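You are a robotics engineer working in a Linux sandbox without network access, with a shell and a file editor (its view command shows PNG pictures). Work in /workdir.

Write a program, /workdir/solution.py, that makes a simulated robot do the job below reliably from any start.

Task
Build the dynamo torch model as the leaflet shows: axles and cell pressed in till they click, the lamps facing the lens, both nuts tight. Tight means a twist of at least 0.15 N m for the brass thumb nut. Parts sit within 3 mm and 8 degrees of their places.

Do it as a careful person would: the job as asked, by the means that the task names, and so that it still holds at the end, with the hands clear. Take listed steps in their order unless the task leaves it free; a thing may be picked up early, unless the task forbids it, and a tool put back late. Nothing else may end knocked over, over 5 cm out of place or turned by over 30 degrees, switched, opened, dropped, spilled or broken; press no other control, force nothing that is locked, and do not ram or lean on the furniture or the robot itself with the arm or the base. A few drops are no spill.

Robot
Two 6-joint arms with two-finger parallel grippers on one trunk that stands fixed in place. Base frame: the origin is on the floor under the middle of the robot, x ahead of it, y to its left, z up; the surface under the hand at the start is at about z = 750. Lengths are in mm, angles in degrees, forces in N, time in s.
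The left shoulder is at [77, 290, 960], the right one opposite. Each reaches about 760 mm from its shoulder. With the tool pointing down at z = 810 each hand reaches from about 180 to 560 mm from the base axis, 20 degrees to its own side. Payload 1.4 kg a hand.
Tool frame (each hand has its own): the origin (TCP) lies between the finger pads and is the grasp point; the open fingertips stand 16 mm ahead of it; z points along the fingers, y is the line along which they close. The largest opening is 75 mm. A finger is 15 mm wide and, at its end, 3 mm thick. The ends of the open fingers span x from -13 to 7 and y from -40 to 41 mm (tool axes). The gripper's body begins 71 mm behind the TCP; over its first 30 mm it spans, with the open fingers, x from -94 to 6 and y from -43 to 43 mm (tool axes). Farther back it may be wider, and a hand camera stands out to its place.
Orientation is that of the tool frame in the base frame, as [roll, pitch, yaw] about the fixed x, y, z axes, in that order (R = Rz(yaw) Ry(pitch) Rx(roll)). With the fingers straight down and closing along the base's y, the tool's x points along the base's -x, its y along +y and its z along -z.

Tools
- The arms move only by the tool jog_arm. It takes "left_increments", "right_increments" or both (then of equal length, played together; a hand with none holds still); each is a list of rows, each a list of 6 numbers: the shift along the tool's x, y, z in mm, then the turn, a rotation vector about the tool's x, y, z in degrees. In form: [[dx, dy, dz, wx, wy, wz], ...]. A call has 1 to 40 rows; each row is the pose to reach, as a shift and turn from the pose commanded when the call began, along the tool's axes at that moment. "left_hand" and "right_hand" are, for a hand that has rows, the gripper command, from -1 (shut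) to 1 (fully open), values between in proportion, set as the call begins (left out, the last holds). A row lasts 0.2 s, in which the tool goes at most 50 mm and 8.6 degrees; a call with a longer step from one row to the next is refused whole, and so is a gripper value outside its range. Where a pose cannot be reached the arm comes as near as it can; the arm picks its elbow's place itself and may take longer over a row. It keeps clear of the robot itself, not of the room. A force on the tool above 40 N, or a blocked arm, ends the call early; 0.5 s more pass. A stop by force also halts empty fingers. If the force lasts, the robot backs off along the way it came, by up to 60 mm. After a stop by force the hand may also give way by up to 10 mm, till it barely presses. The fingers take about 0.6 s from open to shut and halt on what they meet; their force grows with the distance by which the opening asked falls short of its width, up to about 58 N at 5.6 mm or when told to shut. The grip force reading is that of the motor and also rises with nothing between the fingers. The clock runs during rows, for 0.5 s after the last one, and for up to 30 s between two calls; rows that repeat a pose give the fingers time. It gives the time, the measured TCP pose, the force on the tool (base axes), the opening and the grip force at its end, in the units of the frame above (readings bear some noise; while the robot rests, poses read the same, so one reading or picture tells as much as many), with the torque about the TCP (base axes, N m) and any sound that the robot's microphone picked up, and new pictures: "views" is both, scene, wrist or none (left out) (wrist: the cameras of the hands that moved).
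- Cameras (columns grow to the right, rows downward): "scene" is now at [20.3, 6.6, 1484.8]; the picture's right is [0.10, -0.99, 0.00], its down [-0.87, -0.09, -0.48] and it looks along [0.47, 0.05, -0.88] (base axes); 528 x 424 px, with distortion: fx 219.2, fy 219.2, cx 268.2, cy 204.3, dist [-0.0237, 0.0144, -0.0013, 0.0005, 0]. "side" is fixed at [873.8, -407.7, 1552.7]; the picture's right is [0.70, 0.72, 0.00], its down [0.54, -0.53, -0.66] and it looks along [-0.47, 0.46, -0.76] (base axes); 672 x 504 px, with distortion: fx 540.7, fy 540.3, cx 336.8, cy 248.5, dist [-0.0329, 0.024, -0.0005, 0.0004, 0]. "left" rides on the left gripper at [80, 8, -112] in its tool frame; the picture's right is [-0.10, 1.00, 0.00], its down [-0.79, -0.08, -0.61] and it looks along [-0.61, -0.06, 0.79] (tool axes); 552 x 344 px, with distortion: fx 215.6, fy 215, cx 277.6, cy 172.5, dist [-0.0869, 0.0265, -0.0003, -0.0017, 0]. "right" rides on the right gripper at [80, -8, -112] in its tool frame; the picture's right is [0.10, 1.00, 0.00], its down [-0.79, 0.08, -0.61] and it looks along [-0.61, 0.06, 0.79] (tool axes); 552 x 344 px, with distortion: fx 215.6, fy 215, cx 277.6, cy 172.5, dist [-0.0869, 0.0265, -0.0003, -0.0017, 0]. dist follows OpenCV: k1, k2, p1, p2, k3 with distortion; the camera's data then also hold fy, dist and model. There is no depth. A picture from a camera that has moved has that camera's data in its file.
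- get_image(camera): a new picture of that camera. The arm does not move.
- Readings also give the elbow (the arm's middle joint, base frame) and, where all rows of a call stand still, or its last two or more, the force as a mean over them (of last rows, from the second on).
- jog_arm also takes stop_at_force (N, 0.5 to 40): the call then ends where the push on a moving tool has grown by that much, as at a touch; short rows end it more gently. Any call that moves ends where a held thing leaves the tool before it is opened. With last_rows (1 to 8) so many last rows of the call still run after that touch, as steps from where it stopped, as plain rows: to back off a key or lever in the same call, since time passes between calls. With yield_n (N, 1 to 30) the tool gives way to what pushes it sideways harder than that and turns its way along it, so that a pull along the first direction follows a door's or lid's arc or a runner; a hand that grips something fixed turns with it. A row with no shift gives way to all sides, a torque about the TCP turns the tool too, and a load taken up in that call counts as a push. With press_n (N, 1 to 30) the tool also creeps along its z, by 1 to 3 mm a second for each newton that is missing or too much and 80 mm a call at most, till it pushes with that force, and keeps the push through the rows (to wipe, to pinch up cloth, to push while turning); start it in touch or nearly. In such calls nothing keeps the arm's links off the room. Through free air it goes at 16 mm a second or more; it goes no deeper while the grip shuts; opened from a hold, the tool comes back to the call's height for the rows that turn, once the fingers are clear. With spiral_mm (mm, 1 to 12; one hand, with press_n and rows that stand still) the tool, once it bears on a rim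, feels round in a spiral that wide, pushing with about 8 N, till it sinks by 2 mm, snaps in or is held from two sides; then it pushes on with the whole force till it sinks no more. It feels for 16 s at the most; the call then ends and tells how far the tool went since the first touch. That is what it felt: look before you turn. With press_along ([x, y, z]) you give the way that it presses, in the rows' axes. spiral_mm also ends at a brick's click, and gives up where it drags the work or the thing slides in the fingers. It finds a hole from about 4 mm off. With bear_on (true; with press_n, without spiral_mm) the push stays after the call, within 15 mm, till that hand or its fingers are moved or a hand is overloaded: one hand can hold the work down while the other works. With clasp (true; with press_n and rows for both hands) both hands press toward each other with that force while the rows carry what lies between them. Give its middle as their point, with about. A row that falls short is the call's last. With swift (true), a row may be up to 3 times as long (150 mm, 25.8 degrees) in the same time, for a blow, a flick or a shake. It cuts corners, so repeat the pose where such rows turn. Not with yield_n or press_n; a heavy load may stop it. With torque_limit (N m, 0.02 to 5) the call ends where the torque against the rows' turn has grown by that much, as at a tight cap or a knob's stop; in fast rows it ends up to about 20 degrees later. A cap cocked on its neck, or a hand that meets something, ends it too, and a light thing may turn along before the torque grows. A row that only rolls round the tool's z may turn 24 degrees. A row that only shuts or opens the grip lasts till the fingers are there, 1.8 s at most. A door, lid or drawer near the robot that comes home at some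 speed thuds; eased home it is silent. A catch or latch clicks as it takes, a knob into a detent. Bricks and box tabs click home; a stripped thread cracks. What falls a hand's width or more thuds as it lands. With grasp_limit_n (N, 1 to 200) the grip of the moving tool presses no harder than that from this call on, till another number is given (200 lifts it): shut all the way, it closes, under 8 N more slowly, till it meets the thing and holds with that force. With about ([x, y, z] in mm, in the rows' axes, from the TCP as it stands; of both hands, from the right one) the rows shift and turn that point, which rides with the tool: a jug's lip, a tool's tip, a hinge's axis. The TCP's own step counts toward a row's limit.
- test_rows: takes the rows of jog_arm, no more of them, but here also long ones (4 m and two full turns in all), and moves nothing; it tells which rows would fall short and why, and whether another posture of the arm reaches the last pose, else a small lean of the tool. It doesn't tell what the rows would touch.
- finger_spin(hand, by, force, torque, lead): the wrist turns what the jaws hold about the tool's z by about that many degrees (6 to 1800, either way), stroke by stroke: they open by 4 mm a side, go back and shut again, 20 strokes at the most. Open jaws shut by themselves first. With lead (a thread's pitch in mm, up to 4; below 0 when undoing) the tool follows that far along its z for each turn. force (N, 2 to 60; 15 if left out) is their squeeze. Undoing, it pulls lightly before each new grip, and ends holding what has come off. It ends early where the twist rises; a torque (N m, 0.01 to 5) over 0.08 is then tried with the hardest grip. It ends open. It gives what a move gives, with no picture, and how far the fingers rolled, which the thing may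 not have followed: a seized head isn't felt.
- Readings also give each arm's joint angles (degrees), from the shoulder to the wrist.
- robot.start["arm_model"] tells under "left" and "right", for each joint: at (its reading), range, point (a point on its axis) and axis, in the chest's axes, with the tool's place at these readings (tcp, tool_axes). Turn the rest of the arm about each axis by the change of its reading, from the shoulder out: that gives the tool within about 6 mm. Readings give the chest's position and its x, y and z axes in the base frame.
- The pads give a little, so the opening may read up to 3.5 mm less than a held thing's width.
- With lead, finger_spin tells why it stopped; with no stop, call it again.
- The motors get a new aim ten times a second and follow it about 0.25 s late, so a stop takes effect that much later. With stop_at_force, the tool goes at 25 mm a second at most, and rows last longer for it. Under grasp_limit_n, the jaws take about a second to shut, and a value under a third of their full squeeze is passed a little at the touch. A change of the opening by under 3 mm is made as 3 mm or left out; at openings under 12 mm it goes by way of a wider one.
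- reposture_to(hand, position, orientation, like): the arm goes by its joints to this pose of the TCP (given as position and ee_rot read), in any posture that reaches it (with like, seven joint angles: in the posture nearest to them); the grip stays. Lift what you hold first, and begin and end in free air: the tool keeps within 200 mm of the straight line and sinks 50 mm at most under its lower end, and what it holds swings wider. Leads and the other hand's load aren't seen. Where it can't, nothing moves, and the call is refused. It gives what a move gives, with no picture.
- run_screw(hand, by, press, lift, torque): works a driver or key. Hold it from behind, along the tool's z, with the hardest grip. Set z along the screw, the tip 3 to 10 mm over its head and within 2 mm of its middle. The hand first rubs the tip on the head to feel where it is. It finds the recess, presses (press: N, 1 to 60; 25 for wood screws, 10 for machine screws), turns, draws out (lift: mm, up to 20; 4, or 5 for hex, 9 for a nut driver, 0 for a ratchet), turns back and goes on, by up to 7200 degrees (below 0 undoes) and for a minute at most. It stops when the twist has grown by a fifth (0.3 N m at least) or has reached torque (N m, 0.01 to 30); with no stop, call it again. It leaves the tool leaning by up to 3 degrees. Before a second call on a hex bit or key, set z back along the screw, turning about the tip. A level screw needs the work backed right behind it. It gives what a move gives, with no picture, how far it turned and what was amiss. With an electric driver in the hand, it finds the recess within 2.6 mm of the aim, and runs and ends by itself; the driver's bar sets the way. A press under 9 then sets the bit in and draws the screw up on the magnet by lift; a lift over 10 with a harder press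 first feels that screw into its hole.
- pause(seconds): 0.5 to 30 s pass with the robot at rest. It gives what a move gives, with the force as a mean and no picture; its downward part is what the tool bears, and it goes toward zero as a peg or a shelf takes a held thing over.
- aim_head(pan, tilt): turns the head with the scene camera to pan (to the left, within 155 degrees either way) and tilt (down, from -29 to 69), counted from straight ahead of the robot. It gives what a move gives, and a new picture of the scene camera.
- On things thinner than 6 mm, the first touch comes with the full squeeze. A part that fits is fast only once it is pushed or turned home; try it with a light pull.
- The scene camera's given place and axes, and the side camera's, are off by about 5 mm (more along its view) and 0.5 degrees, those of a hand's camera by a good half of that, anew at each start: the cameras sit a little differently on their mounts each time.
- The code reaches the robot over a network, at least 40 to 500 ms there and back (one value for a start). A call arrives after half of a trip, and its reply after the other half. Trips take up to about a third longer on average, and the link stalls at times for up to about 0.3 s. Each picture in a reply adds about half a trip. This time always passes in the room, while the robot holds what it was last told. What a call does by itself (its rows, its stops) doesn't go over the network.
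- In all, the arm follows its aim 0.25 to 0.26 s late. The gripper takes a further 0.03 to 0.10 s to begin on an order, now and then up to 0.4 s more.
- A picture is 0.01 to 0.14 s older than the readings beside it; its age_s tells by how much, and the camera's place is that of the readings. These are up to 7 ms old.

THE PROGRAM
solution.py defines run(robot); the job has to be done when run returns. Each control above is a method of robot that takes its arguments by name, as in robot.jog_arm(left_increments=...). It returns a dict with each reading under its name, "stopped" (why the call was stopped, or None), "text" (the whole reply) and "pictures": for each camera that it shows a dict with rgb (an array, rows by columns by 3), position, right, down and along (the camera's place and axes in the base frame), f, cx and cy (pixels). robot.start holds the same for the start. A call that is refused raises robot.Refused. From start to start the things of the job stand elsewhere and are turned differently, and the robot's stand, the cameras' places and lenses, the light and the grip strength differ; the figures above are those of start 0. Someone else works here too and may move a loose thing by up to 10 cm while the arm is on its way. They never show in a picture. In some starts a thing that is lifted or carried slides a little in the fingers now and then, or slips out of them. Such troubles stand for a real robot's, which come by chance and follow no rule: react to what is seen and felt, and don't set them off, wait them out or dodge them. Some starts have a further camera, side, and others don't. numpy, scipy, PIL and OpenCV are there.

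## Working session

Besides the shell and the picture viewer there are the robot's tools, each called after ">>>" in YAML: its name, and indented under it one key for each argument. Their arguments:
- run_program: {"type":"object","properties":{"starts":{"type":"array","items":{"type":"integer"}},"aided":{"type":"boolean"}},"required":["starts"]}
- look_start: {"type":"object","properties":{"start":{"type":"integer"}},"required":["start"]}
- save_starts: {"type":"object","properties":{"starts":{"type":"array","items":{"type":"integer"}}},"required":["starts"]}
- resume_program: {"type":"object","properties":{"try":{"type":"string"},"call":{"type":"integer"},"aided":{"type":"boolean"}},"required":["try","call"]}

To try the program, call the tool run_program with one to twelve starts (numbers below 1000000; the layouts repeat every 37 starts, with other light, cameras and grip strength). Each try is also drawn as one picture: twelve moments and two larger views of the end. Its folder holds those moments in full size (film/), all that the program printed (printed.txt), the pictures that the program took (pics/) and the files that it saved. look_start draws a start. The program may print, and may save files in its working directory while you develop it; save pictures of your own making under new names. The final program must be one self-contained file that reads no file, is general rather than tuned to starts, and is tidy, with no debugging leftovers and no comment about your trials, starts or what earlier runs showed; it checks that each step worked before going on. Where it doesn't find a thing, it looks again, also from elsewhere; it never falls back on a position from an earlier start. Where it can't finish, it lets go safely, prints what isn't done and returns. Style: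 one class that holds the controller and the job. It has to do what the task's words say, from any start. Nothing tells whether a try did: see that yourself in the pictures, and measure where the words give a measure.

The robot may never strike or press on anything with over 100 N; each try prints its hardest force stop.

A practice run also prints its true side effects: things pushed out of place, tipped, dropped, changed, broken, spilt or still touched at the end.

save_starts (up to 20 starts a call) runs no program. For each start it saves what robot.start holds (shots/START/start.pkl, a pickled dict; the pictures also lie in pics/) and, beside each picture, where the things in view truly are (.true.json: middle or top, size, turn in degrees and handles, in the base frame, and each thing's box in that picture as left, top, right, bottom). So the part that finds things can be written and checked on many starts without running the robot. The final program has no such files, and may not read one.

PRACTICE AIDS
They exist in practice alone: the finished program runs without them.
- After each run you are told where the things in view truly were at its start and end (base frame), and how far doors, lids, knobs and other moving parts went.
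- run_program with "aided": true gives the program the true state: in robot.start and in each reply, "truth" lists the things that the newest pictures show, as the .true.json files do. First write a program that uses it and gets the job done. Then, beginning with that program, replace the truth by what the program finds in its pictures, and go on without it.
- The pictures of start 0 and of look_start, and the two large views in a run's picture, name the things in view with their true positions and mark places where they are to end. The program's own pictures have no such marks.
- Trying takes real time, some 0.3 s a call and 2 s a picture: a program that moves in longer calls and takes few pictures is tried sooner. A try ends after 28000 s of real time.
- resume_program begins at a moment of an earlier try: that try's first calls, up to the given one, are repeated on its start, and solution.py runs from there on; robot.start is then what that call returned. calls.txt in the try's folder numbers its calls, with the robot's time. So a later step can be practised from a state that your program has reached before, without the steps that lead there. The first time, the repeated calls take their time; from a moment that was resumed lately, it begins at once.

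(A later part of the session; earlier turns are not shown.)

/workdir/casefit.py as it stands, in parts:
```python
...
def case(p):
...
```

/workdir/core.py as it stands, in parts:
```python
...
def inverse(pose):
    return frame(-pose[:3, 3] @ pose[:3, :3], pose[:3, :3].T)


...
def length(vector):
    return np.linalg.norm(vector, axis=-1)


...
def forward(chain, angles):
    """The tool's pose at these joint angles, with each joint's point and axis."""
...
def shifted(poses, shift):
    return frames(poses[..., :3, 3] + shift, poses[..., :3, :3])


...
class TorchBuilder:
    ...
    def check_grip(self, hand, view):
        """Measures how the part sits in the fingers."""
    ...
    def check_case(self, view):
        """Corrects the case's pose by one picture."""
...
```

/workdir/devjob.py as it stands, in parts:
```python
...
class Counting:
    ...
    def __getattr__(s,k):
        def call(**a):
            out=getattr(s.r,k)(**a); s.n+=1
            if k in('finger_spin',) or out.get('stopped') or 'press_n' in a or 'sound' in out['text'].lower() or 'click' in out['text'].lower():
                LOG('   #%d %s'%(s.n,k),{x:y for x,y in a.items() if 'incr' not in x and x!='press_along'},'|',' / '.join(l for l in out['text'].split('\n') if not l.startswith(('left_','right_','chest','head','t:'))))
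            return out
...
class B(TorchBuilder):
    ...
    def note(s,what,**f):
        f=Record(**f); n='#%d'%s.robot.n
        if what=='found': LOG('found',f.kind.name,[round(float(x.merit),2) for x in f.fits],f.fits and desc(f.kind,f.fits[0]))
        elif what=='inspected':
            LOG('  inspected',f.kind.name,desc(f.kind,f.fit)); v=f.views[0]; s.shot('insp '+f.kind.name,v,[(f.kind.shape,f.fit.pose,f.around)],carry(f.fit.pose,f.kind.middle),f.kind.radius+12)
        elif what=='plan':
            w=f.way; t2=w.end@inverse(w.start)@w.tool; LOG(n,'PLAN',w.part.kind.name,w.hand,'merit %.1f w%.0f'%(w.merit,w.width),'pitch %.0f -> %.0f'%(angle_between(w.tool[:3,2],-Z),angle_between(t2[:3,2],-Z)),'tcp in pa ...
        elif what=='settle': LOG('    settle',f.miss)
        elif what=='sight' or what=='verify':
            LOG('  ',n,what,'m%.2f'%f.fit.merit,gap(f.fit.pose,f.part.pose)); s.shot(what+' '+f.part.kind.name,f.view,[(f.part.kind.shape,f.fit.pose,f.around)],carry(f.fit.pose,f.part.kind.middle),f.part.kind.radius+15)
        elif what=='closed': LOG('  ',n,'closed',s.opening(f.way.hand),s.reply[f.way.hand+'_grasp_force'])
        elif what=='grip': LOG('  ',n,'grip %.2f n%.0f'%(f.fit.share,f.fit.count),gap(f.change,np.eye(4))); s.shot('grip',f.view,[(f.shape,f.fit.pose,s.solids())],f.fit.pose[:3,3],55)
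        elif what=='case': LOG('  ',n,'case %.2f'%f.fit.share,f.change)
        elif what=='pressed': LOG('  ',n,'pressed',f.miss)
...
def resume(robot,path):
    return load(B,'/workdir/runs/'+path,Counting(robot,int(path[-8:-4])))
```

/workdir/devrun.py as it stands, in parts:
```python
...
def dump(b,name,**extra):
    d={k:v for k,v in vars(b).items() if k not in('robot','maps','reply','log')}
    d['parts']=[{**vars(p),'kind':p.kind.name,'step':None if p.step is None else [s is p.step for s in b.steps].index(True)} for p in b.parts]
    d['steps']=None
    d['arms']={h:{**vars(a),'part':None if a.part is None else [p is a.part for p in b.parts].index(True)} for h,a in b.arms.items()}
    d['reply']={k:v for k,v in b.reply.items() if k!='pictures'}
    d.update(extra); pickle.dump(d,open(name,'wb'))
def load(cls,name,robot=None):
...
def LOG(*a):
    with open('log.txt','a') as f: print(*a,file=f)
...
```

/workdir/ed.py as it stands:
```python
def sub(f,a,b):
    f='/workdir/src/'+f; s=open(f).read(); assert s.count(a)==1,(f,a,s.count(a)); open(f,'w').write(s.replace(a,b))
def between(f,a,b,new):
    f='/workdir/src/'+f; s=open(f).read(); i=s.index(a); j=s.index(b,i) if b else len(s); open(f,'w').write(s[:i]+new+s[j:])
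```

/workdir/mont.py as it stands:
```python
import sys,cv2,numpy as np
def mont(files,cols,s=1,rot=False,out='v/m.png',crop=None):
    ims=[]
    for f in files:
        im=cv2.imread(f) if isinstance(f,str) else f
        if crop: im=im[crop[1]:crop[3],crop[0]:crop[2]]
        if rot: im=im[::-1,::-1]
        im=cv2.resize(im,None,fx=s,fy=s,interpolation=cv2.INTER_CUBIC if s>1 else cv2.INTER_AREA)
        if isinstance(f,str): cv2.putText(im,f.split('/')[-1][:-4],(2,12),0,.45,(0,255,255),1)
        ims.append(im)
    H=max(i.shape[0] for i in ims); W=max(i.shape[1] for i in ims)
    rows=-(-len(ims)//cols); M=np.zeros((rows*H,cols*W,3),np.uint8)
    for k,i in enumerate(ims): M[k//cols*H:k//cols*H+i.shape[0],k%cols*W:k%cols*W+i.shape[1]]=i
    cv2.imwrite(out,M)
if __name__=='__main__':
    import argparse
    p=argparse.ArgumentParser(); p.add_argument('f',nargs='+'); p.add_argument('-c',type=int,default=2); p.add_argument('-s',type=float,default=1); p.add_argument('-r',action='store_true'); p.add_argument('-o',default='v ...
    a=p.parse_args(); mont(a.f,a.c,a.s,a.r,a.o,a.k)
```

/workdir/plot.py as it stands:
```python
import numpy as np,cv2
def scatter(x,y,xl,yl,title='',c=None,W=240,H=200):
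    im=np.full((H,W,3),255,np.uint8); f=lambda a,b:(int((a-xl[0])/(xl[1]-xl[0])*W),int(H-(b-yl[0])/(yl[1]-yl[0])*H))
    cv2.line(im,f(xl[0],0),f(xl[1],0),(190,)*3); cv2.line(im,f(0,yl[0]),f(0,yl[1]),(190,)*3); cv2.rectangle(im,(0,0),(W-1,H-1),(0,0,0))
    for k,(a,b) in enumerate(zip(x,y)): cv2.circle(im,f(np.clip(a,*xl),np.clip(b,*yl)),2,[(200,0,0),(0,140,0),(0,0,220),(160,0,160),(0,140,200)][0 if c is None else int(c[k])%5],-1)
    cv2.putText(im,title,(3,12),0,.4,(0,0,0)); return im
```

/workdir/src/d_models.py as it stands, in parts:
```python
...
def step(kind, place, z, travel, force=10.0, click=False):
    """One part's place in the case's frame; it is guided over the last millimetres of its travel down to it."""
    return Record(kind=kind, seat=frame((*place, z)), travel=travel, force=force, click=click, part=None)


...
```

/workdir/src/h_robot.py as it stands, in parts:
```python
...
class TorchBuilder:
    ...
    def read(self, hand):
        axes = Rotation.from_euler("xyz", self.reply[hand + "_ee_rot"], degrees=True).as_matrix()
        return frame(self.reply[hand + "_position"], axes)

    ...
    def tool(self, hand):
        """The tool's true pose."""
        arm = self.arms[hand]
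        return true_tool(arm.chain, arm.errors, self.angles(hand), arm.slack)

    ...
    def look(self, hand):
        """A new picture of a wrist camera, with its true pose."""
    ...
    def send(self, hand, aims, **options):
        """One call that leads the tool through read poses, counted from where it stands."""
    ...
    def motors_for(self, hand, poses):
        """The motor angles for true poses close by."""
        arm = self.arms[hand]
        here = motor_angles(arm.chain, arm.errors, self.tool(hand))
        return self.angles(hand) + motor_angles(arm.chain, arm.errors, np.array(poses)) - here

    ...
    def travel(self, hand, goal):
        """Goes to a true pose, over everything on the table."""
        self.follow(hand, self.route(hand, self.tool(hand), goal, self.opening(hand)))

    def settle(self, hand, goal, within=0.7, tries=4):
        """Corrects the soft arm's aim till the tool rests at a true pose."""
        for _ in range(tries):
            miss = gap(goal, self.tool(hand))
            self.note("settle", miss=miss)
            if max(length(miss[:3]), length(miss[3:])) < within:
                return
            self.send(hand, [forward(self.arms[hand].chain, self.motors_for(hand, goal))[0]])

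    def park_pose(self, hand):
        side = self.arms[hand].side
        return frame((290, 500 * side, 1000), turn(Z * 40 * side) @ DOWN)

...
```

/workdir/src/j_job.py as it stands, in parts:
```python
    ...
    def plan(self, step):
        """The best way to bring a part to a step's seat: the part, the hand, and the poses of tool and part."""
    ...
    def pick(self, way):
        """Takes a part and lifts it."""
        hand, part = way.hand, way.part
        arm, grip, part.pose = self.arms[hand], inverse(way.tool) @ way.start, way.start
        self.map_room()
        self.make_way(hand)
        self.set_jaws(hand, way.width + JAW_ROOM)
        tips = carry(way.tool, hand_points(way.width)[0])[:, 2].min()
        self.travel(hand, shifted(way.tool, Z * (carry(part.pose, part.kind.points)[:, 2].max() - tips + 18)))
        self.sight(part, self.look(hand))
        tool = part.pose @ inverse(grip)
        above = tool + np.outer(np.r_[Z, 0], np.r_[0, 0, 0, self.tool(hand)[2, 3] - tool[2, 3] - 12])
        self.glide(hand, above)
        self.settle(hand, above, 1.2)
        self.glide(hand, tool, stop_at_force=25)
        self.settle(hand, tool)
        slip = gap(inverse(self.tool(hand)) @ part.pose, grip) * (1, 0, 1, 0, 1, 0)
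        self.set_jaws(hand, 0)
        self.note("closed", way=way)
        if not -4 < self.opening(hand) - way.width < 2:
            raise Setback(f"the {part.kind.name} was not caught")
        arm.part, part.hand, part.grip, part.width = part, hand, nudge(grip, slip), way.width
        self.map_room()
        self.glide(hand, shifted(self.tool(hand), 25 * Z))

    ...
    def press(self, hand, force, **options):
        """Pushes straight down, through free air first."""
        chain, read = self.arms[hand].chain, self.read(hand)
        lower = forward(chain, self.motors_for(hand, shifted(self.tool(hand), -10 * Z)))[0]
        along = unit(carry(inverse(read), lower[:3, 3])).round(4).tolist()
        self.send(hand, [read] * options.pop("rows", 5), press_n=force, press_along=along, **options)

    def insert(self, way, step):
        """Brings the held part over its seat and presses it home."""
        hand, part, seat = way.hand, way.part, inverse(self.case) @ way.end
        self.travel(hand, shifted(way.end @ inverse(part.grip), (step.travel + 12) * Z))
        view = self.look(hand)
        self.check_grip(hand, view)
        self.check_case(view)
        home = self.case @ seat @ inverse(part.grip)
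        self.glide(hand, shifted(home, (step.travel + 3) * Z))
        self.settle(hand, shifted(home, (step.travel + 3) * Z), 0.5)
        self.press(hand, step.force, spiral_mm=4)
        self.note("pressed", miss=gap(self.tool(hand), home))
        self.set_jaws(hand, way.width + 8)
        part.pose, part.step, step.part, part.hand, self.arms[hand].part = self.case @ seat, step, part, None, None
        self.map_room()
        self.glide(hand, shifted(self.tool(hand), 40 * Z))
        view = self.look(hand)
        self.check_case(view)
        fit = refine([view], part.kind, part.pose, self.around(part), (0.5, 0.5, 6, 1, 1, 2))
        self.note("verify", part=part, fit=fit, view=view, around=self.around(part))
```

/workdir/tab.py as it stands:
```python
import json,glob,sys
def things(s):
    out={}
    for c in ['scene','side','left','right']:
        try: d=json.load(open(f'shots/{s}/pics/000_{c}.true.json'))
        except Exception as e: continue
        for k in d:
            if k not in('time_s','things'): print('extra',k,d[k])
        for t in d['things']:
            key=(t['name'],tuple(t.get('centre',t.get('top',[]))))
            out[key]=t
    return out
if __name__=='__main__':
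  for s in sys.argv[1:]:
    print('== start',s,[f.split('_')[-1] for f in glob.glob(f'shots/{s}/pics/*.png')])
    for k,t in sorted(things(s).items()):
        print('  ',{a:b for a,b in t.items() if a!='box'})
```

View /workdir/v/m.png

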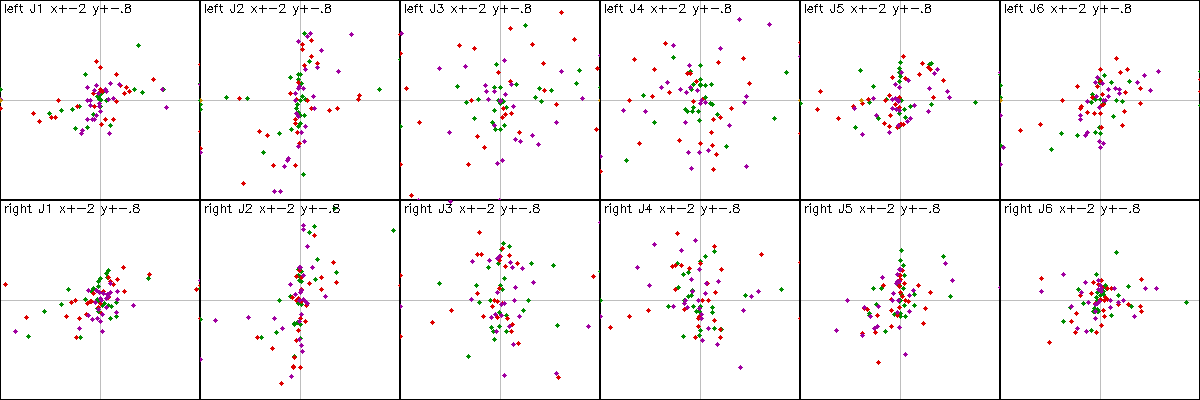

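```bash
cd /workdir; cat > t53.py <<'EOF'
from t40 import *
b=load(B,'runs/020_start2/s0244.pkl')
o=pickle.load(open('runs/022_start2/hyst.pkl','rb'))
for h,rng_ in (('left',range(28,54)),('right',range(55,81))):
    O=[x for x in o if x['h']==h]; ch=b.arms[h].chain
    for k in rng_:
        x=O[k]; C=forward(ch,x['cmd'][-1])[0]; C0=forward(ch,O[k-1]['cmd'][-1])[0]; R=forward(ch,x['after'])[0]; R0=forward(ch,x['before'])[0]
        print(len(x['cmd']),'dC',gap(C,C0)[:3].round(1),'dR',gap(R,R0)[:3].round(1),'e',gap(C,R)[:3].round(1),'eq',(x['cmd'][-1]-x['after'])[:4].round(2),'dq',(x['after']-x['before'])[1:4].round(2),x['f'])
EOF
python t53.py
```

```text
1 dC [-1.  -2.6  1.3] dR [-1.3 -2.9  1. ] e [-1.2 -0.9 -4.2] eq [ 0.18  0.73 -0.22  0.24] dq [ 0.05 -0.31  0.37] [0.1, 0.4, 0.7]
1 dC [ 8.2  4.4 39.1] dR [ 7.8  3.  36.9] e [-0.7  0.5 -2. ] eq [ 0.06 -0.05  0.53 -0.33] dq [-3.07 -3.42  2.76] [1.7, 0.2, -1.0]
1 dC [1.1 3.1 2.5] dR [0.5 3.5 0.8] e [-0.1  0.1 -0.3] eq [ 0.01 -0.19  0.38 -0.32] dq [-0.1  -0.04  0.23] [-0.8, -0.3, 0.4]
1 dC [-1.1 -0.9 -7.8] dR [-0.1 -1.  -3.6] e [-1.1  0.3 -4.5] eq [ 0.13  0.48  0.24 -0.04] dq [-0.04  0.88 -0.95] [-1.1, 0.4, 0.3]
4 dC [-0.1 -0.2 -1.3] dR [-0.1 -0.1 -1. ] e [-1.1  0.2 -4.8] eq [0.13 0.61 0.1  0.09] dq [ 0.1   0.06 -0.06] [0.6, -1.4, -0.5]
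1 dC [-5.   1.4 -3.1] dR [-5.1  0.5 -3.5] e [-1.   1.1 -4.4] eq [ 0.01  0.33  0.46 -0.22] dq [-0.08  0.86  0.28] [0.0, 0.3, -0.8]
1 dC [ -1.6   1.3 -11.7] dR [ -1.5   1.4 -11.1] e [-1.1  1.  -5. ] eq [ 0.11  0.34  0.6  -0.39] dq [ 1.17  0.64 -0.42] [-2.1, 0.3, -1.0]
1 dC [ -0.    9.5 -15.3] dR [  0.1   8.8 -14.9] e [-1.3  1.7 -5.4] eq [-0.05  0.37  0.65 -0.41] dq [ 1.19  1.5  -1.21] [-0.3, -0.4, 0.1]
1 dC [ 4.6 25.3  2.5] dR [ 3.4 25.4 -2.7] e [-0.1  1.6 -0.2] eq [-0.    0.08 -0.07  0.18] dq [-0.82  1.93 -0.91] [0.3, 0.4, -0.1]
4 dC [-12.3  -9.2  -8.6] dR [-9.9 -7.3 -4.7] e [-2.5 -0.3 -4.2] eq [ 0.23  0.07  0.86 -0.49] dq [-0.06  1.22  0.33] [0.6, -0.2, 0.0]
1 dC [-0.9 -0.7  0.3] dR [-1.   0.2 -0.8] e [-2.4 -1.2 -3. ] eq [ 0.32 -0.01  0.73 -0.41] dq [-0.01  0.2   0.  ] [-1.1, -0.4, -0.4]
1 dC [  1.4 -19.3   6.5] dR [ -1.8 -22.    2.4] e [0.8 1.5 1.1] eq [-0.19 -0.19  0.05 -0.06] dq [-0.52  0.23 -1.41] [-1.5, 0.8, -0.6]
1 dC [ 4.7 -0.5  1.7] dR [ 4.3 -0.1  3.9] e [ 1.1  1.2 -1.1] eq [ 0.01  0.38 -0.35  0.15] dq [-0.18 -0.62 -0.19] [-0.8, 0.2, 0.9]
1 dC [3.8 7.7 6.9] dR [4.5 7.7 6.9] e [ 0.4  1.1 -1.1] eq [-0.11  0.05  0.16 -0.21] dq [-0.64 -0.56  0.4 ] [-1.9, 0.3, -0.6]
4 dC [-0. -0. -0.] dR [-0.  -0.2  0.1] e [ 0.4  1.3 -1.2] eq [-0.14  0.14  0.04 -0.08] dq [-0.09  0.12 -0.13] [0.7, -0.5, 0.1]
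1 dC [ 1.3 -2.6 -1.4] dR [ 1.8 -2.5  1.9] e [-0.1  1.2 -4.5] eq [-0.1   0.26  0.6  -0.62] dq [ 0.24 -0.81  0.26] [-1.0, 0.1, -0.7]
1 dC [ 0.5  2.7 -2.5] dR [ 2.   2.5 -2. ] e [-1.6  1.4 -5. ] eq [-0.08  0.78 -0.1   0.39] dq [ 0.06  0.4  -0.7 ] [-0.5, 0.9, -0.8]
1 dC [ 5.6 -3.9  5.1] dR [ 4.6 -3.6  3.1] e [-0.5  1.1 -3. ] eq [-0.09  0.26  0.25 -0.13] dq [ 0.74 -1.87  0.63] [-1.5, 0.2, -0.6]
1 dC [-0.  -1.6 -3.3] dR [ 0.4 -1.2 -2. ] e [-0.9  0.8 -4.3] eq [ 0.12  0.25  0.57 -0.43] dq [ 0.59 -0.5   0.25] [-0.8, 0.4, -0.3]
4 dC [ 1.2 -0.3  1.4] dR [ 1.7 -0.3 -0.2] e [-1.5  0.7 -2.7] eq [ 0.15  0.18  0.31 -0.  ] dq [-0.1   0.21 -0.61] [1.0, -0.1, -1.4]
1 dC [-1.  10.7 -6.3] dR [-1.6  9.  -6.1] e [-0.9  2.4 -2.9] eq [-0.08  0.33  0.12  0.15] dq [ 0.15  1.13 -0.26] [1.9, -1.3, 0.0]
1 dC [ 2.7 -4.4  3.6] dR [ 2.3 -3.4  5.5] e [-0.5  1.4 -4.8] eq [ 0.05  0.69 -0.02  0.07] dq [ 0.23 -1.61  0.98] [-0.8, 0.3, -0.3]
1 dC [  1.3 -12.3   5.2] dR [  0.1 -10.   -0.2] e [ 0.8 -0.9  0.6] eq [ 0.16 -0.33  0.41 -0.64] dq [-1.12  1.94 -2.7 ] [-1.5, 0.2, 0.2]
1 dC [ 11.9 -11.7  17.6] dR [ 11.5 -11.7  18. ] e [ 1.1 -0.9  0.3] eq [ 0.13  0.34 -0.61  0.27] dq [-1.22 -1.76 -1.31] [-0.6, 0.0, 0.1]
4 dC [-4.4  0.7 -6. ] dR [-2.1 -0.3 -0.1] e [-1.2  0.1 -5.6] eq [ 0.26  0.81 -0.13  0.27] dq [ 0.23 -0.44  0.87] [-0.3, 0.4, 0.5]
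1 dC [ 0.4  0.6 -2.1] dR [ 0.2  2.5 -3. ] e [-1.  -1.8 -4.7] eq [ 0.37  0.62  0.02 -0.06] dq [0.36 0.05 0.05] [-2.3, 0.5, -0.4]
1 dC [ 0.2 -0.  -1.2] dR [-1.2  0.1 -2.5] e [-1.3  1.2  2. ] eq [ 0.18 -0.36  0.17  0.05] dq [ 0.04  0.44 -0.29] [-0.9, -1.0, 0.1]
1 dC [ 0.2 -0.2 -0.7] dR [-0.   0.3  0. ] e [-1.   0.7  1.3] eq [ 0.13 -0.31  0.26 -0.06] dq [ 0.03 -0.05  0.02] [-0.5, -0.4, -0.6]
1 dC [ 0.3 -0.6 -0.2] dR [ 0.1 -0.3  0.2] e [-0.9  0.4  0.9] eq [ 0.05 -0.27  0.27 -0.09] dq [-0.02 -0.02  0.03] [0.6, -0.2, 1.2]
1 dC [ 19.6 -24.5  17.8] dR [ 18.3 -23.5  17.2] e [ 0.4 -0.6  1.4] eq [-0.13 -0.1  -0.13  0.12] dq [-0.51 -2.44  1.17] [-1.0, -0.5, -0.1]
4 dC [ 1.1 -1.7  6. ] dR [ 2.5 -2.4  6.1] e [-0.9  0.1  1.3] eq [ 0.   -0.56  0.71 -0.48] dq [-0.16 -0.99  0.81] [0.8, 1.0, -0.2]
1 dC [ 0.7  3.8 -3.8] dR [ 2.2  2.2 -0.1] e [-2.4  1.8 -2.4] eq [0.26 0.12 0.18 0.17] dq [ 0.02  0.25 -1.  ] [0.3, -0.7, 0.2]
1 dC [-2.7  5.6 -1.6] dR [-3.3  5.6 -2.4] e [-1.8  1.8 -1.6] eq [ 0.19  0.03  0.23 -0.02] dq [ 0.11  0.2  -0.01] [-1.8, -0.8, -0.3]
1 dC [1.5 0.5 0.5] dR [0.6 0.7 0.5] e [-0.9  1.5 -1.6] eq [0.13 0.17 0.02 0.  ] dq [-0.18  0.32 -0.53] [2.5, -0.1, 0.4]
1 dC [-0.  0. -0.] dR [ 0.3 -0.3 -0.3] e [-1.2  1.8 -1.3] eq [ 0.21  0.02  0.24 -0.17] dq [ 0.15 -0.22  0.18] [1.3, -0.2, 0.3]
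4 dC [-3.8  3.6 -3.8] dR [-3.7  3.4 -3.8] e [-1.3  2.  -1.4] eq [ 0.13  0.11  0.07 -0.  ] dq [ 0.02  0.67 -0.25] [-0.3, -0.3, 0.1]
1 dC [-1.3  2.9 -4.3] dR [-1.4  2.4 -3.4] e [-1.2  2.6 -2.3] eq [ 0.17  0.31 -0.08  0.02] dq [ 0.24  0.29 -0.31] [0.3, 0.7, -0.5]
1 dC [-0.  0.  0.] dR [ 0.  -0.1 -0.1] e [-1.2  2.7 -2.2] eq [ 0.18  0.31 -0.11  0.05] dq [-0.01  0.03 -0.03] [0.1, 1.2, 0.9]
1 dC [-2.9  1.8  0.4] dR [-4.1  2.3 -1. ] e [ 0.   2.1 -0.8] eq [ 0.06  0.24 -0.22 -0.03] dq [ 0.06 -0.16  0.87] [0.7, -0.1, 0.4]
1 dC [-0.6 -2.  -4.9] dR [ 0.3 -1.3 -1.5] e [-0.9  1.5 -4.2] eq [ 0.2   0.64 -0.29  0.22] dq [ 0.08  0.19 -0.17] [0.5, 0.7, -0.1]
4 dC [ 1.1 -1.3  0.3] dR [ 0.2 -0.8 -0.3] e [ 0.1  1.  -3.6] eq [ 0.1   0.62 -0.33  0.1 ] dq [ 0.07 -0.08  0.11] [-0.6, -0.7, -0.3]
1 dC [-2.1  2.4 -1.7] dR [-0.7  1.6 -1.6] e [-1.4  1.7 -3.7] eq [ 0.16  0.48 -0.1   0.12] dq [ 0.15  0.09 -0.14] [-0.4, -0.1, -0.2]
1 dC [ 1.9 -1.5  0.4] dR [ 0.8 -0.4 -1.7] e [-0.2  0.6 -1.6] eq [-0.02  0.08  0.23 -0.3 ] dq [ 0.51 -0.55  0.36] [0.0, -0.6, -0.2]
1 dC [ 0.8  0.2 -0.4] dR [0.  0.1 0.2] e [ 0.6  0.8 -2.2] eq [-0.04  0.31 -0.02 -0.27] dq [ 0.   -0.05  0.04] [-0.8, -0.1, -0.1]
1 dC [-3.3  3.8 -0. ] dR [-2.7  2.1 -4.5] e [0.  2.5 2.3] eq [ 0.14  0.09 -0.66  0.5 ] dq [-0.09  1.14 -0.91] [-0.6, 0.1, -0.3]
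4 dC [-0.  -0.2  0.1] dR [-0.1  0.  -0.3] e [0.1 2.3 2.7] eq [ 0.01  0.05 -0.68  0.53] dq [-0.01  0.09 -0.08] [1.1, 0.1, 0.1]
1 dC [-3.8  2.  -1.6] dR [-2.6  2.1  1.3] e [-1.1  2.2 -0.2] eq [ 0.19  0.05 -0.07  0.08] dq [ 0.06 -0.57  1.02] [-1.2, -0.7, -0.1]
1 dC [-2.9  8.6  5.5] dR [-3.5  8.9  1.9] e [-0.5  1.9  3.4] eq [ 0.09 -0.18 -0.43  0.45] dq [-0.35  0.27 -0.37] [0.2, -0.3, -0.2]
1 dC [ 0.3 -4.3  4.8] dR [-0.5 -2.4  6. ] e [ 0.3 -0.1  2.3] eq [-0.11 -0.12 -0.29  0.31] dq [-1.68  1.78 -1.26] [-2.0, -0.7, -0.2]
1 dC [ 0.5 -0.9  0.1] dR [ 1.2 -1.4  0.6] e [-0.4  0.4  1.7] eq [-0.03 -0.12 -0.19  0.3 ] dq [-0.01 -0.09 -0.01] [0.4, -0.1, 0.2]
4 dC [ 0.1 -1.  -0.9] dR [-0.7 -0.2 -0.6] e [ 0.5 -0.4  1.5] eq [-0.12 -0.07 -0.2   0.19] dq [0.03 0.03 0.13] [1.3, 0.2, 0.8]
1 dC [-2.3 -0.4  6.2] dR [-1.9 -1.2  6. ] e [0.1 0.5 1.7] eq [ 0.03 -0.09 -0.21  0.21] dq [-1.03  0.38  0.36] [2.3, 1.3, 0.2]
```

```bash
cd /workdir
cat > e1.py <<'EOF'
from ed import *
between('h_robot.py','''    def settle(''','''    def park_pose''','''    def settle(self, hand, goal, aside=0.8, upward=1.0):
        """Corrects the soft arm's aim till the tool rests at a true pose."""
        for count in range(10):
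            miss = gap(goal, self.tool(hand))
            if length(miss / (aside, aside, upward, 1, 1, 0.7)) < 1 + count / 8:
                break
            self.send(hand, [forward(self.arms[hand].chain, self.motors_for(hand, goal))[0]])
        self.note("settle", miss=miss, count=count)

''')
sub('j_job.py','self.settle(hand, above, 1.2)','self.settle(hand, above, 1.2, 5)')
sub('j_job.py','''        self.settle(hand, shifted(home, (step.travel + 3) * Z), 0.5)
        self.press(hand, step.force, spiral_mm=4)
        self.note("pressed", miss=gap(self.tool(hand), home))
''','''        self.settle(hand, shifted(home, (step.travel + 3) * Z), 0.6, 2.5)
        if not step.click:
            self.press(hand, 8)
            self.note("pressed", miss=gap(self.tool(hand), home))
        if self.tool(hand)[2, 3] - home[2, 3] > 2.5:
            self.press(hand, step.force, spiral_mm=4)
            self.note("pressed", miss=gap(self.tool(hand), home))
''')
s=open('devjob.py').read()
s=s.replace("LOG('    settle',f.miss)","LOG('    settle',f.count,f.miss[:3].round(1))").replace("if not l.startswith(('left_','right_','chest','head','t:'))","if not l.startswith(('left_','right_','chest','head','t:')) and 'joints allow' not in l").replace("LOG('   #%d %s'%(s.n,k),","LOG('   #%d %s t%.0f'%(s.n,k,out['t']),")
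open('devjob.py','w').write(s)
EOF
python e1.py; cat > solution.py <<'EOF'
import os; os.environ['OPENBLAS_NUM_THREADS']='1'
exec(open('/workdir/devjob.py').read())
def run(robot):
    b=resume(robot,'020_start2/s0244.pkl')
    for st in b.steps[4:17]:
        way=b.plan(st); b.pick(way); dump(b,'s%04d.pkl'%b.robot.n); b.insert(way,st); dump(b,'s%04d.pkl'%b.robot.n)
EOF
```

```text
(no output)
```

>>> resume_program:
  try: "020_start2"
  call: 244
  aided: true

```text
start 2: the program crashed; ended at 756 s after 150 calls; force stops 0; side effects: none; picture: runs/023_start2/film.png
truly, at the start (base frame, mm): torch model case middle [355.0, 195.0, 805.0], turned -90.0 degrees; toothed lever middle [254.0, 465.0, 765.0], turned -153.0 degrees; black pinion middle [367.0, 535.0, 772.0], turned -90.0 degrees; copper coil middle [392.0, 410.0, 766.0], turned -90.0 degrees; model flywheel middle [522.0, 382.0, 766.0], turned 148.0 degrees; short white pinion middle [226.0, 234.0, 767.0], turned 179.0 degrees; yellow gear middle [467.0, 515.0, 769.0], turned -90.0 degrees; red switch block middle [237.0, 84.0, 770.0], turned 71.0 degrees; lamp board middle [251.0, -16.0, 780.0], turned -123.0 degrees; model reflector middle [391.0, -77.0, 778.0], turned 160.0 degrees; model lens middle [337.0, -145.0, 780.0], turned -90.0 degrees; spacer sleeve middle [339.0, -59.0, 784.0], turned 63.0 degrees; spacer sleeve middle [452.0, -75.0, 784.0], turned -94.0 degrees; clear cover middle [492.0, 195.0, 776.0], turned -90.0 degrees; steel axle middle [487.0, -20.0, 787.0], turned -90.0 degrees; steel axle middle [487.0, -75.0, 787.0], turned -90.0 degrees
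truly, at the end (base frame, mm): torch model case middle [355.0, 195.0, 805.0], turned -90.0 degrees; toothed lever middle [331.0, 231.0, 812.0], turned -93.0 degrees; black pinion middle [385.0, 249.0, 797.0], turned 22.0 degrees; copper coil middle [387.0, 212.0, 792.0], turned 134.0 degrees; model flywheel middle [387.0, 211.0, 808.0], turned 37.0 degrees; short white pinion middle [383.0, 209.0, 835.0], turned 99.0 degrees; yellow gear middle [356.0, 289.0, 821.0], turned -168.0 degrees; red switch block middle [331.0, 137.0, 796.0], turned 90.0 degrees; lamp board middle [251.0, -16.0, 780.0], turned -123.0 degrees; model reflector middle [391.0, -77.0, 778.0], turned 160.0 degrees; model lens middle [337.0, -145.0, 780.0], turned -90.0 degrees; spacer sleeve middle [339.0, -59.0, 784.0], turned 63.0 degrees; spacer sleeve middle [452.0, -75.0, 784.0], turned -94.0 degrees; clear cover middle [492.0, 195.0, 776.0], turned -90.0 degrees; steel axle middle [372.0, 265.0, 805.0], turned 32.0 degrees; steel axle middle [387.0, 211.0, 805.0], turned -28.0 degrees
Traceback (most recent call last):
  File "solution.py", line 6, in run
    way=b.plan(st); b.pick(way); dump(b,'s%04d.pkl'%b.robot.n); b.insert(way,st); dump(b,'s%04d.pkl'%b.robot.n)
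                                                                ~~~~~~~~^^^^^^^^
  File "/workdir/core.py", line 1658, in insert
    self.glide(hand, shifted(self.tool(hand), 40 * Z))
    ~~~~~~~~~~^^^^^^^^^^^^^^^^^^^^^^^^^^^^^^^^^^^^^^^^
  File "/workdir/core.py", line 1284, in glide
    self.follow(hand, self.motors_for(hand, path), stride, **options)
    ~~~~~~~~~~~^^^^^^^^^^^^^^^^^^^^^^^^^^^^^^^^^^^^^^^^^^^^^^^^^^^^^^
  File "/workdir/core.py", line 1269, in follow
    raise Setback(f"the {hand} arm fell short")
<run_path>.Setback: the left arm fell short
```

```bash
cd /workdir; cat runs/023_start2/log.txt | cut -c1-230; python mont.py runs/023_start2/dbg/*verify* runs/023_start2/dbg/*grip* -c 6 >/dev/null 2>&1; head -20 mont.py | tail -12
```

```text
#244 PLAN black pinion left merit 3.8 w23 pitch 45 -> 45 tcp in part [11.  0. 23.]
   #247 sight m0.68 [0.99 1.01 0.   0.   0.   1.35]
    settle 2 [0.5 1.  0.8]
    settle 3 [-0.4  0.8  0.4]
   #255 closed 21.8 53.4
   #258 grip 0.36 n29 [ 0.06  0.13 -0.05 -0.   -2.6  -0.  ]
   #258 case 0.89 [ 0.33  1.82 -0.71 -0.06  0.18  0.08]
    settle 2 [-0.4  0.3 -0.3]
   #262 jog_arm t499 {'press_n': 8} | 
   #262 pressed [ 1.52 -2.44 43.83 -1.69 -0.11  0.53]
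   #263 jog_arm t516 {'press_n': 10.0, 'spiral_mm': 4} | the left tool went since the first touch: [0.0, 0.5, -1.6]
   #263 pressed [ 2.69 -1.96 39.53 -7.43 -0.23  2.33]
   #266 case 0.79 [-0.2   0.13  0.06  0.01 -0.05 -0.13]
   #266 verify m0.01 [ 0.02 -0.01  0.85 -0.01  0.02  0.  ]
#266 PLAN lever left merit 3.9 w14 pitch 23 -> 22 tcp in part [-37. -13.  23.]
   #269 sight m0.46 [-0.24  1.87  0.   -0.   -0.   -0.47]
    settle 0 [ 0.6 -0.6 -0.5]
    settle 2 [0.1 0.  0.1]
   #274 closed 13.0 53.4
   #277 grip 0.80 n156 [ 1.72 -0.05 -0.33  0.07  0.43  0.22]
   #277 case 0.87 [ 0.29 -2.18  0.8  -0.12  0.16 -0.2 ]
    settle 0 [-0.1  0.2  0.6]
   #279 jog_arm t538 {'press_n': 8} | 
   #279 pressed [ 4.42 -5.26 43.93 -2.24 -1.27  0.24]
   #280 jog_arm t552 {'press_n': 10.0, 'spiral_mm': 4} | the left tool went since the first touch: [-6.8, -0.2, -11.0] / stopped in row 5 (left hand): it sank and bears again, or is held from two sides; the commanded pose is now t
   #280 pressed [-3.74 -8.64 33.28 -6.95 -7.7  -0.22]
   #283 case 0.76 [ 0.47  1.03 -0.29  0.04  0.05  0.13]
   #283 verify m0.42 [ 2.87  0.34  5.36 -0.03  0.31  2.13]
#283 PLAN flywheel left merit 5.3 w54 pitch 0 -> 0 tcp in part [ 0.  0. -7.]
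   #286 sight m1.08 [ 2.09 -0.13 -0.   -0.   -0.    0.  ]
    settle 0 [ 0.2 -0.3 -1.7]
    settle 1 [-0.  -0.4  0.3]
   #290 closed 51.6 53.6
   #293 grip 0.90 n125 [-0.35 -0.21 -0.01 -0.35 -0.06 -0.  ]
   #293 case 0.75 [-0.55 -0.79 -0.03  0.13 -0.08  0.03]
    settle 3 [ 0.8 -0.1  0. ]
   #298 jog_arm t577 {'press_n': 8} | 
   #298 pressed [ 1.75  0.45 22.91  0.29 -0.08  0.32]
   #299 jog_arm t595 {'press_n': 10.0, 'spiral_mm': 4} | the left tool went since the first touch: [0.9, 0.0, -0.6]
   #299 pressed [3.06 0.63 7.86 1.17 0.37 1.42]
   #302 case 0.69 [-0.01  0.26  0.33 -0.12  0.09  0.04]
   #302 verify m0.56 [ 0.1   0.1   1.16  0.08  0.11 -0.  ]
#302 PLAN yellow gear left merit 5.6 w22 pitch 0 -> 0 tcp in part [ 0.  0. 26.]
   #305 sight m1.07 [ 0.06 -1.42  0.   -0.    0.   -0.  ]
    settle 1 [ 0.6 -0.6 -0.1]
    settle 4 [ 0.8 -0.8 -0.2]
   #313 closed 20.9 54.0
   #316 grip 0.58 n161 [-1.46  0.18 -0.45 -0.2   1.85  0.01]
   #316 case 0.67 [ 0.21 -0.28 -0.87  0.01 -0.09  0.04]
    settle 2 [0.2 0.3 0.8]
   #320 jog_arm t621 {'press_n': 8} | 
   #320 pressed [ 0.22 -1.53 22.86 -0.26 -0.18 -0.17]
   #321 jog_arm t633 {'press_n': 10.0, 'spiral_mm': 4} | the left tool went since the first touch: [-5.0, 8.2, -0.2]
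   #321 pressed [-4.94  6.55 21.9  -2.35 -2.26 -0.2 ]
   #324 case 0.60 [ 0.    0.12  0.28  0.15 -0.08 -0.05]
   #324 verify m0.09 [-0.08  0.06 -3.49  0.09 -0.2  -0.  ]
#324 PLAN white pinion left merit 5.4 w22 pitch 0 -> 0 tcp in part [ 0.  0. -9.]
   #327 sight m0.75 [ 2.58 -2.21  0.    0.   -0.   -0.  ]
    settle 1 [0.8 0.5 0.2]
    settle 2 [ 0.9 -0.4  0.2]
   #333 closed 21.5 53.6
   #336 grip 0.53 n37 [-1.37 -0.13 -0.08 -0.03  0.38 -0.  ]
   #336 case 0.47 [-0.74 -1.03 -0.87 -0.15 -0.08 -0.21]
    settle 2 [-0.3  0.4  1.2]
   #340 jog_arm t660 {'press_n': 8} | 
   #340 pressed [ 1.45 -0.3  22.19 -0.09 -0.56 -0.08]
   #341 jog_arm t676 {'press_n': 10.0, 'spiral_mm': 4} | the left tool went since the first touch: [-0.1, -0.3, -0.7]
   #341 pressed [ 1.27  0.85 20.8  -1.29 -4.04 -1.53]
   #344 case 0.41 [ 0.75  0.84  0.77  0.13 -0.07  0.27]
   #344 verify m0.12 [-0.32 -0.15  0.45  0.02 -0.02 -0.  ]
#344 PLAN switch left merit 5.8 w24 pitch 0 -> 0 tcp in part [ 0. -3. 30.]
   #347 sight m1.08 [ 1.38 -0.46 -0.   -0.   -0.    0.54]
    settle 1 [ 0.9 -0.   0.8]
    settle 6 [-0.  -0.8  0.1]
   #357 closed 22.9 53.7
   #360 grip 0.58 n27 [ 0.01 -0.   -0.1   0.    0.6   0.  ]
   #360 case 0.50 [-0.01  1.21  0.57  0.01  0.15  0.06]
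    settle 1 [ 0.5 -0.1 -0.2]
   #363 jog_arm t701 {'press_n': 8} | 
   #363 pressed [-0.07 -0.29 -1.26 -0.2  -0.03  0.18]
   #366 case 0.56 [ 0.02 -0.58  0.22 -0.01 -0.05 -0.1 ]
   #366 verify m0.99 [ 0.07  0.13 -0.36 -0.07  0.11  0.17]
#366 PLAN cell left merit 6.5 w22 pitch 0 -> 0 tcp in part [-0.  0. 22.]
   #369 sight m0.90 [ 2.93  1.35  0.    0.   -0.    0.  ]
    settle 1 [0.8 0.5 0.4]
    settle 9 [ 0.4 -0.5  0.2]
   #382 closed 20.6 54.0
   #385 grip 0.34 n26 [-0.85 -0.14 -0.02 -0.01  2.38  0.  ]
   #385 case 0.39 [-0.45  0.63 -0.39 -0.02  0.08  0.07]
    settle 5 [ 0.3 -0.7  0.5]
   #392 jog_arm t753 {'press_n': 28, 'spiral_mm': 4} | the left tool went since the first touch: [0.4, -0.1, -3.3]
   #392 pressed [ 1.    1.25 -0.88  0.42  0.79 -0.21]
        if rot: im=im[::-1,::-1]
        im=cv2.resize(im,None,fx=s,fy=s,interpolation=cv2.INTER_CUBIC if s>1 else cv2.INTER_AREA)
        if isinstance(f,str): cv2.putText(im,f.split('/')[-1][:-4],(2,12),0,.45,(0,255,255),1)
        ims.append(im)
    H=max(i.shape[0] for i in ims); W=max(i.shape[1] for i in ims)
    rows=-(-len(ims)//cols); M=np.zeros((rows*H,cols*W,3),np.uint8)
    for k,i in enumerate(ims): M[k//cols*H:k//cols*H+i.shape[0],k%cols*W:k%cols*W+i.shape[1]]=i
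    cv2.imwrite(out,M)
if __name__=='__main__':
    import argparse
    p=argparse.ArgumentParser(); p.add_argument('f',nargs='+'); p.add_argument('-c',type=int,default=2); p.add_argument('-s',type=float,default=1); p.add_argument('-r',action='store_true'); p.add_argument('-o',default='v/m.png'); p.add_argument('-k',type=int,nargs=4)
    a=p.parse_args(); mont(a.f,a.c,a.s,a.r,a.o,a.k)
```

View /workdir/v/m.png

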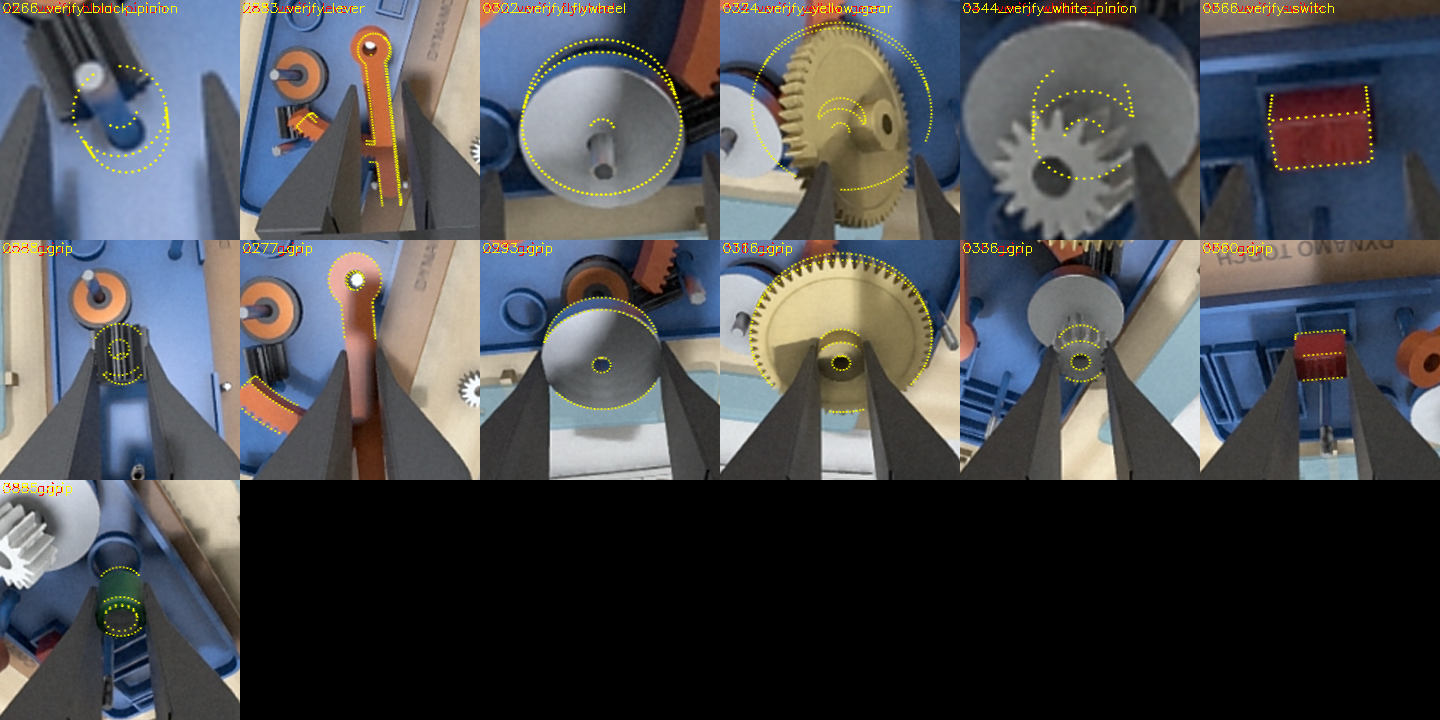

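```bash
cd /workdir; ls runs/023_start2/pics | head -8; python - <<'EOF'
import cv2,glob
from mont import mont
F=sorted(glob.glob('runs/023_start2/pics/*left.png'))
print(F[:5])
ims=[cv2.resize(cv2.imread(f)[100:240,190:370],None,fx=3,fy=3,interpolation=cv2.INTER_CUBIC) for f in F[:4]]
ims=[(255*(i/255)**.6).astype('uint8') for i in ims]
mont(ims,2,out='v/m.png')
EOF
```

```text
284_left.json
284_left.png
287_left.json
287_left.png
298_left.json
298_left.png
307_left.json
307_left.png
['runs/023_start2/pics/284_left.png', 'runs/023_start2/pics/287_left.png', 'runs/023_start2/pics/298_left.png', 'runs/023_start2/pics/307_left.png', 'runs/023_start2/pics/310_left.png']
```

View /workdir/v/m.png

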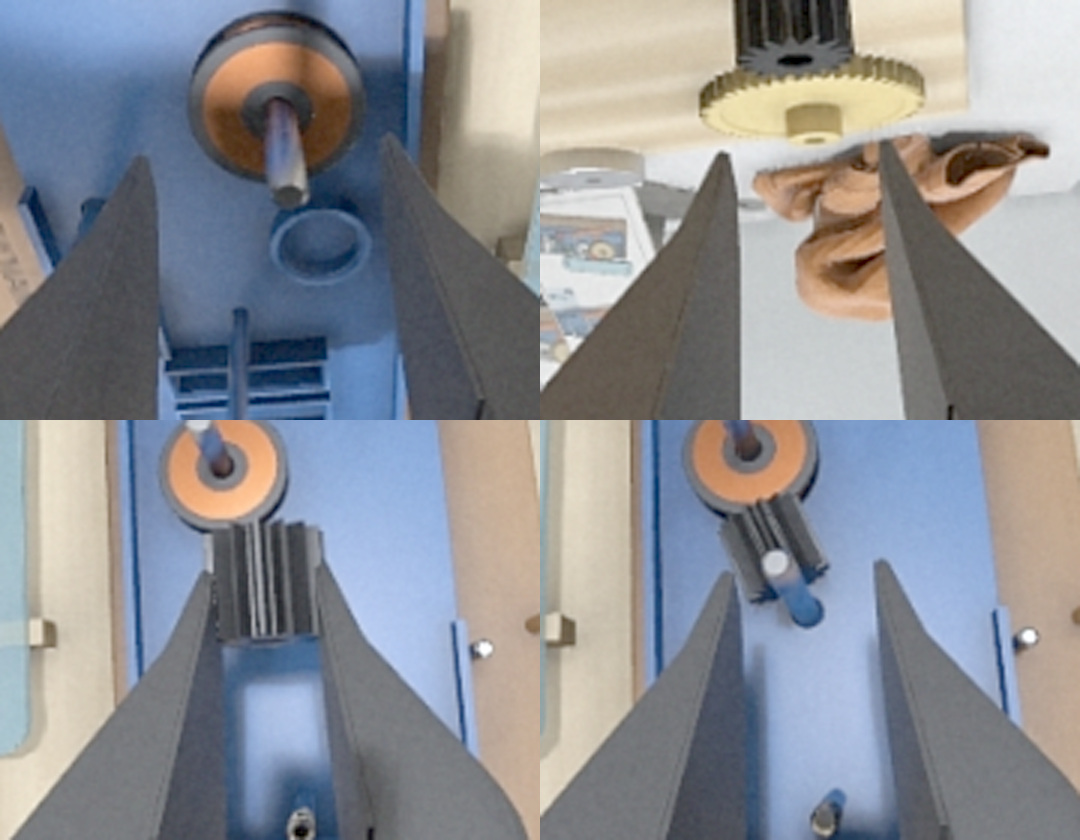

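```bash
cd /workdir; ls runs/023_start2/*.pkl | head -3; cat > t54.py <<'EOF'
from t40 import *
for n in (287,298):
    j=json.load(open(f'runs/023_start2/pics/{n}_left.json')); print({k:j[k] for k in ('position','along','down')})
b=load(B,sorted(glob.glob('runs/023_start2/s0*.pkl'))[0]); p=b.arms['left'].part; print(b.tool('left'),p.grip,p.pose,sep='\n')
b=load(B,'runs/020_start2/s0244.pkl'); w=b.plan(b.steps[4]); print(w.tool,w.start,w.end,sep='\n')
EOF
python t54.py
```

```text
runs/023_start2/s0256.pkl
runs/023_start2/s0266.pkl
runs/023_start2/s0275.pkl
{'position': [217.5, 582.9, 848.4], 'along': [0.967, -0.2195, -0.1293], 'down': [0.0941, -0.1641, 0.982]}
{'position': [351.2, 295.6, 998.9], 'along': [0.0898, -0.0629, -0.9939], 'down': [0.0878, 0.9946, -0.055]}
[[ -0.7    0.17   0.7  365.8 ]
 [  0.11   0.99  -0.12 539.41]
 [ -0.71  -0.01  -0.71 803.37]
 [  0.     0.     0.     1.  ]]
[[-0.71 -0.    0.71 -8.37]
 [ 0.    1.    0.    0.  ]
 [-0.71 -0.   -0.71 22.77]
 [ 0.    0.    0.    1.  ]]
[[  0.     0.17  -0.99 389.29]
 [ -0.     0.99   0.17 537.36]
 [  1.     0.     0.   771.35]
 [  0.     0.     0.     1.  ]]
[[ -0.69   0.19   0.69 366.11]
 [  0.13   0.98  -0.13 540.65]
 [ -0.71  -0.    -0.71 781.95]
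 [  0.     0.     0.     1.  ]]
[[  0.     0.19  -0.98 388.3 ]
 [ -0.     0.98   0.19 536.35]
 [  1.    -0.     0.   771.35]
 [  0.     0.     0.     1.  ]]
[[  0.01  -1.    -0.   379.23]
 [  1.     0.01  -0.   266.82]
 [  0.    -0.     1.   786.33]
 [  0.     0.     0.     1.  ]]
```

```bash
cd /workdir
cat > solution.py <<'EOF'
import os; os.environ['OPENBLAS_NUM_THREADS']='1'
exec(open('/workdir/devjob.py').read())
def run(robot):
    b=resume(robot,'020_start2/s0244.pkl'); st=b.steps[6]; rng=np.random.default_rng(1)
    way=b.plan(st); b.pick(way); hand,part,seat=way.hand,way.part,inverse(b.case)@way.end
    b.travel(hand, shifted(way.end @ inverse(part.grip), (st.travel + 12) * Z))
    view=b.look(hand); b.check_grip(hand,view); b.check_case(view)
    top=b.case@seat; top=shifted(top,st.travel*Z); out=[]
    dump(b,'s%04d.pkl'%b.robot.n,top=top)
    def where(): return gap(b.tool(hand)@part.grip,top)
    def go(d,n=1): b.send(hand,[forward(b.arms[hand].chain,b.motors_for(hand,shifted(b.tool(hand),np.array(d)*(k+1)/n)))[0] for k in range(n)])
    for i in range(60):
        t=np.r_[rng.uniform(-2.2,2.2,2),2.5]
        for k in range(3):
            w=where()[:3]
            if w[2]<1: go((0,0,3-w[2]+2)); continue
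            if length((t-w)*(1,1,.5))>.8: go(t-w)
        a=where(); go((0,0,-a[2]-6),3); c=where(); f=b.reply[hand+'_wrist_force']
        out.append((a,c,f)); LOG(i,a[:3].round(1),'->',c.round(1),f)
        go((0,0,2.5-c[2]+3),2)
        if i%20==19: view=b.look(hand); b.check_grip(hand,view); b.check_case(view)
    pickle.dump(out,open('peck.pkl','wb'))
EOF
```

```text
(no output)
```

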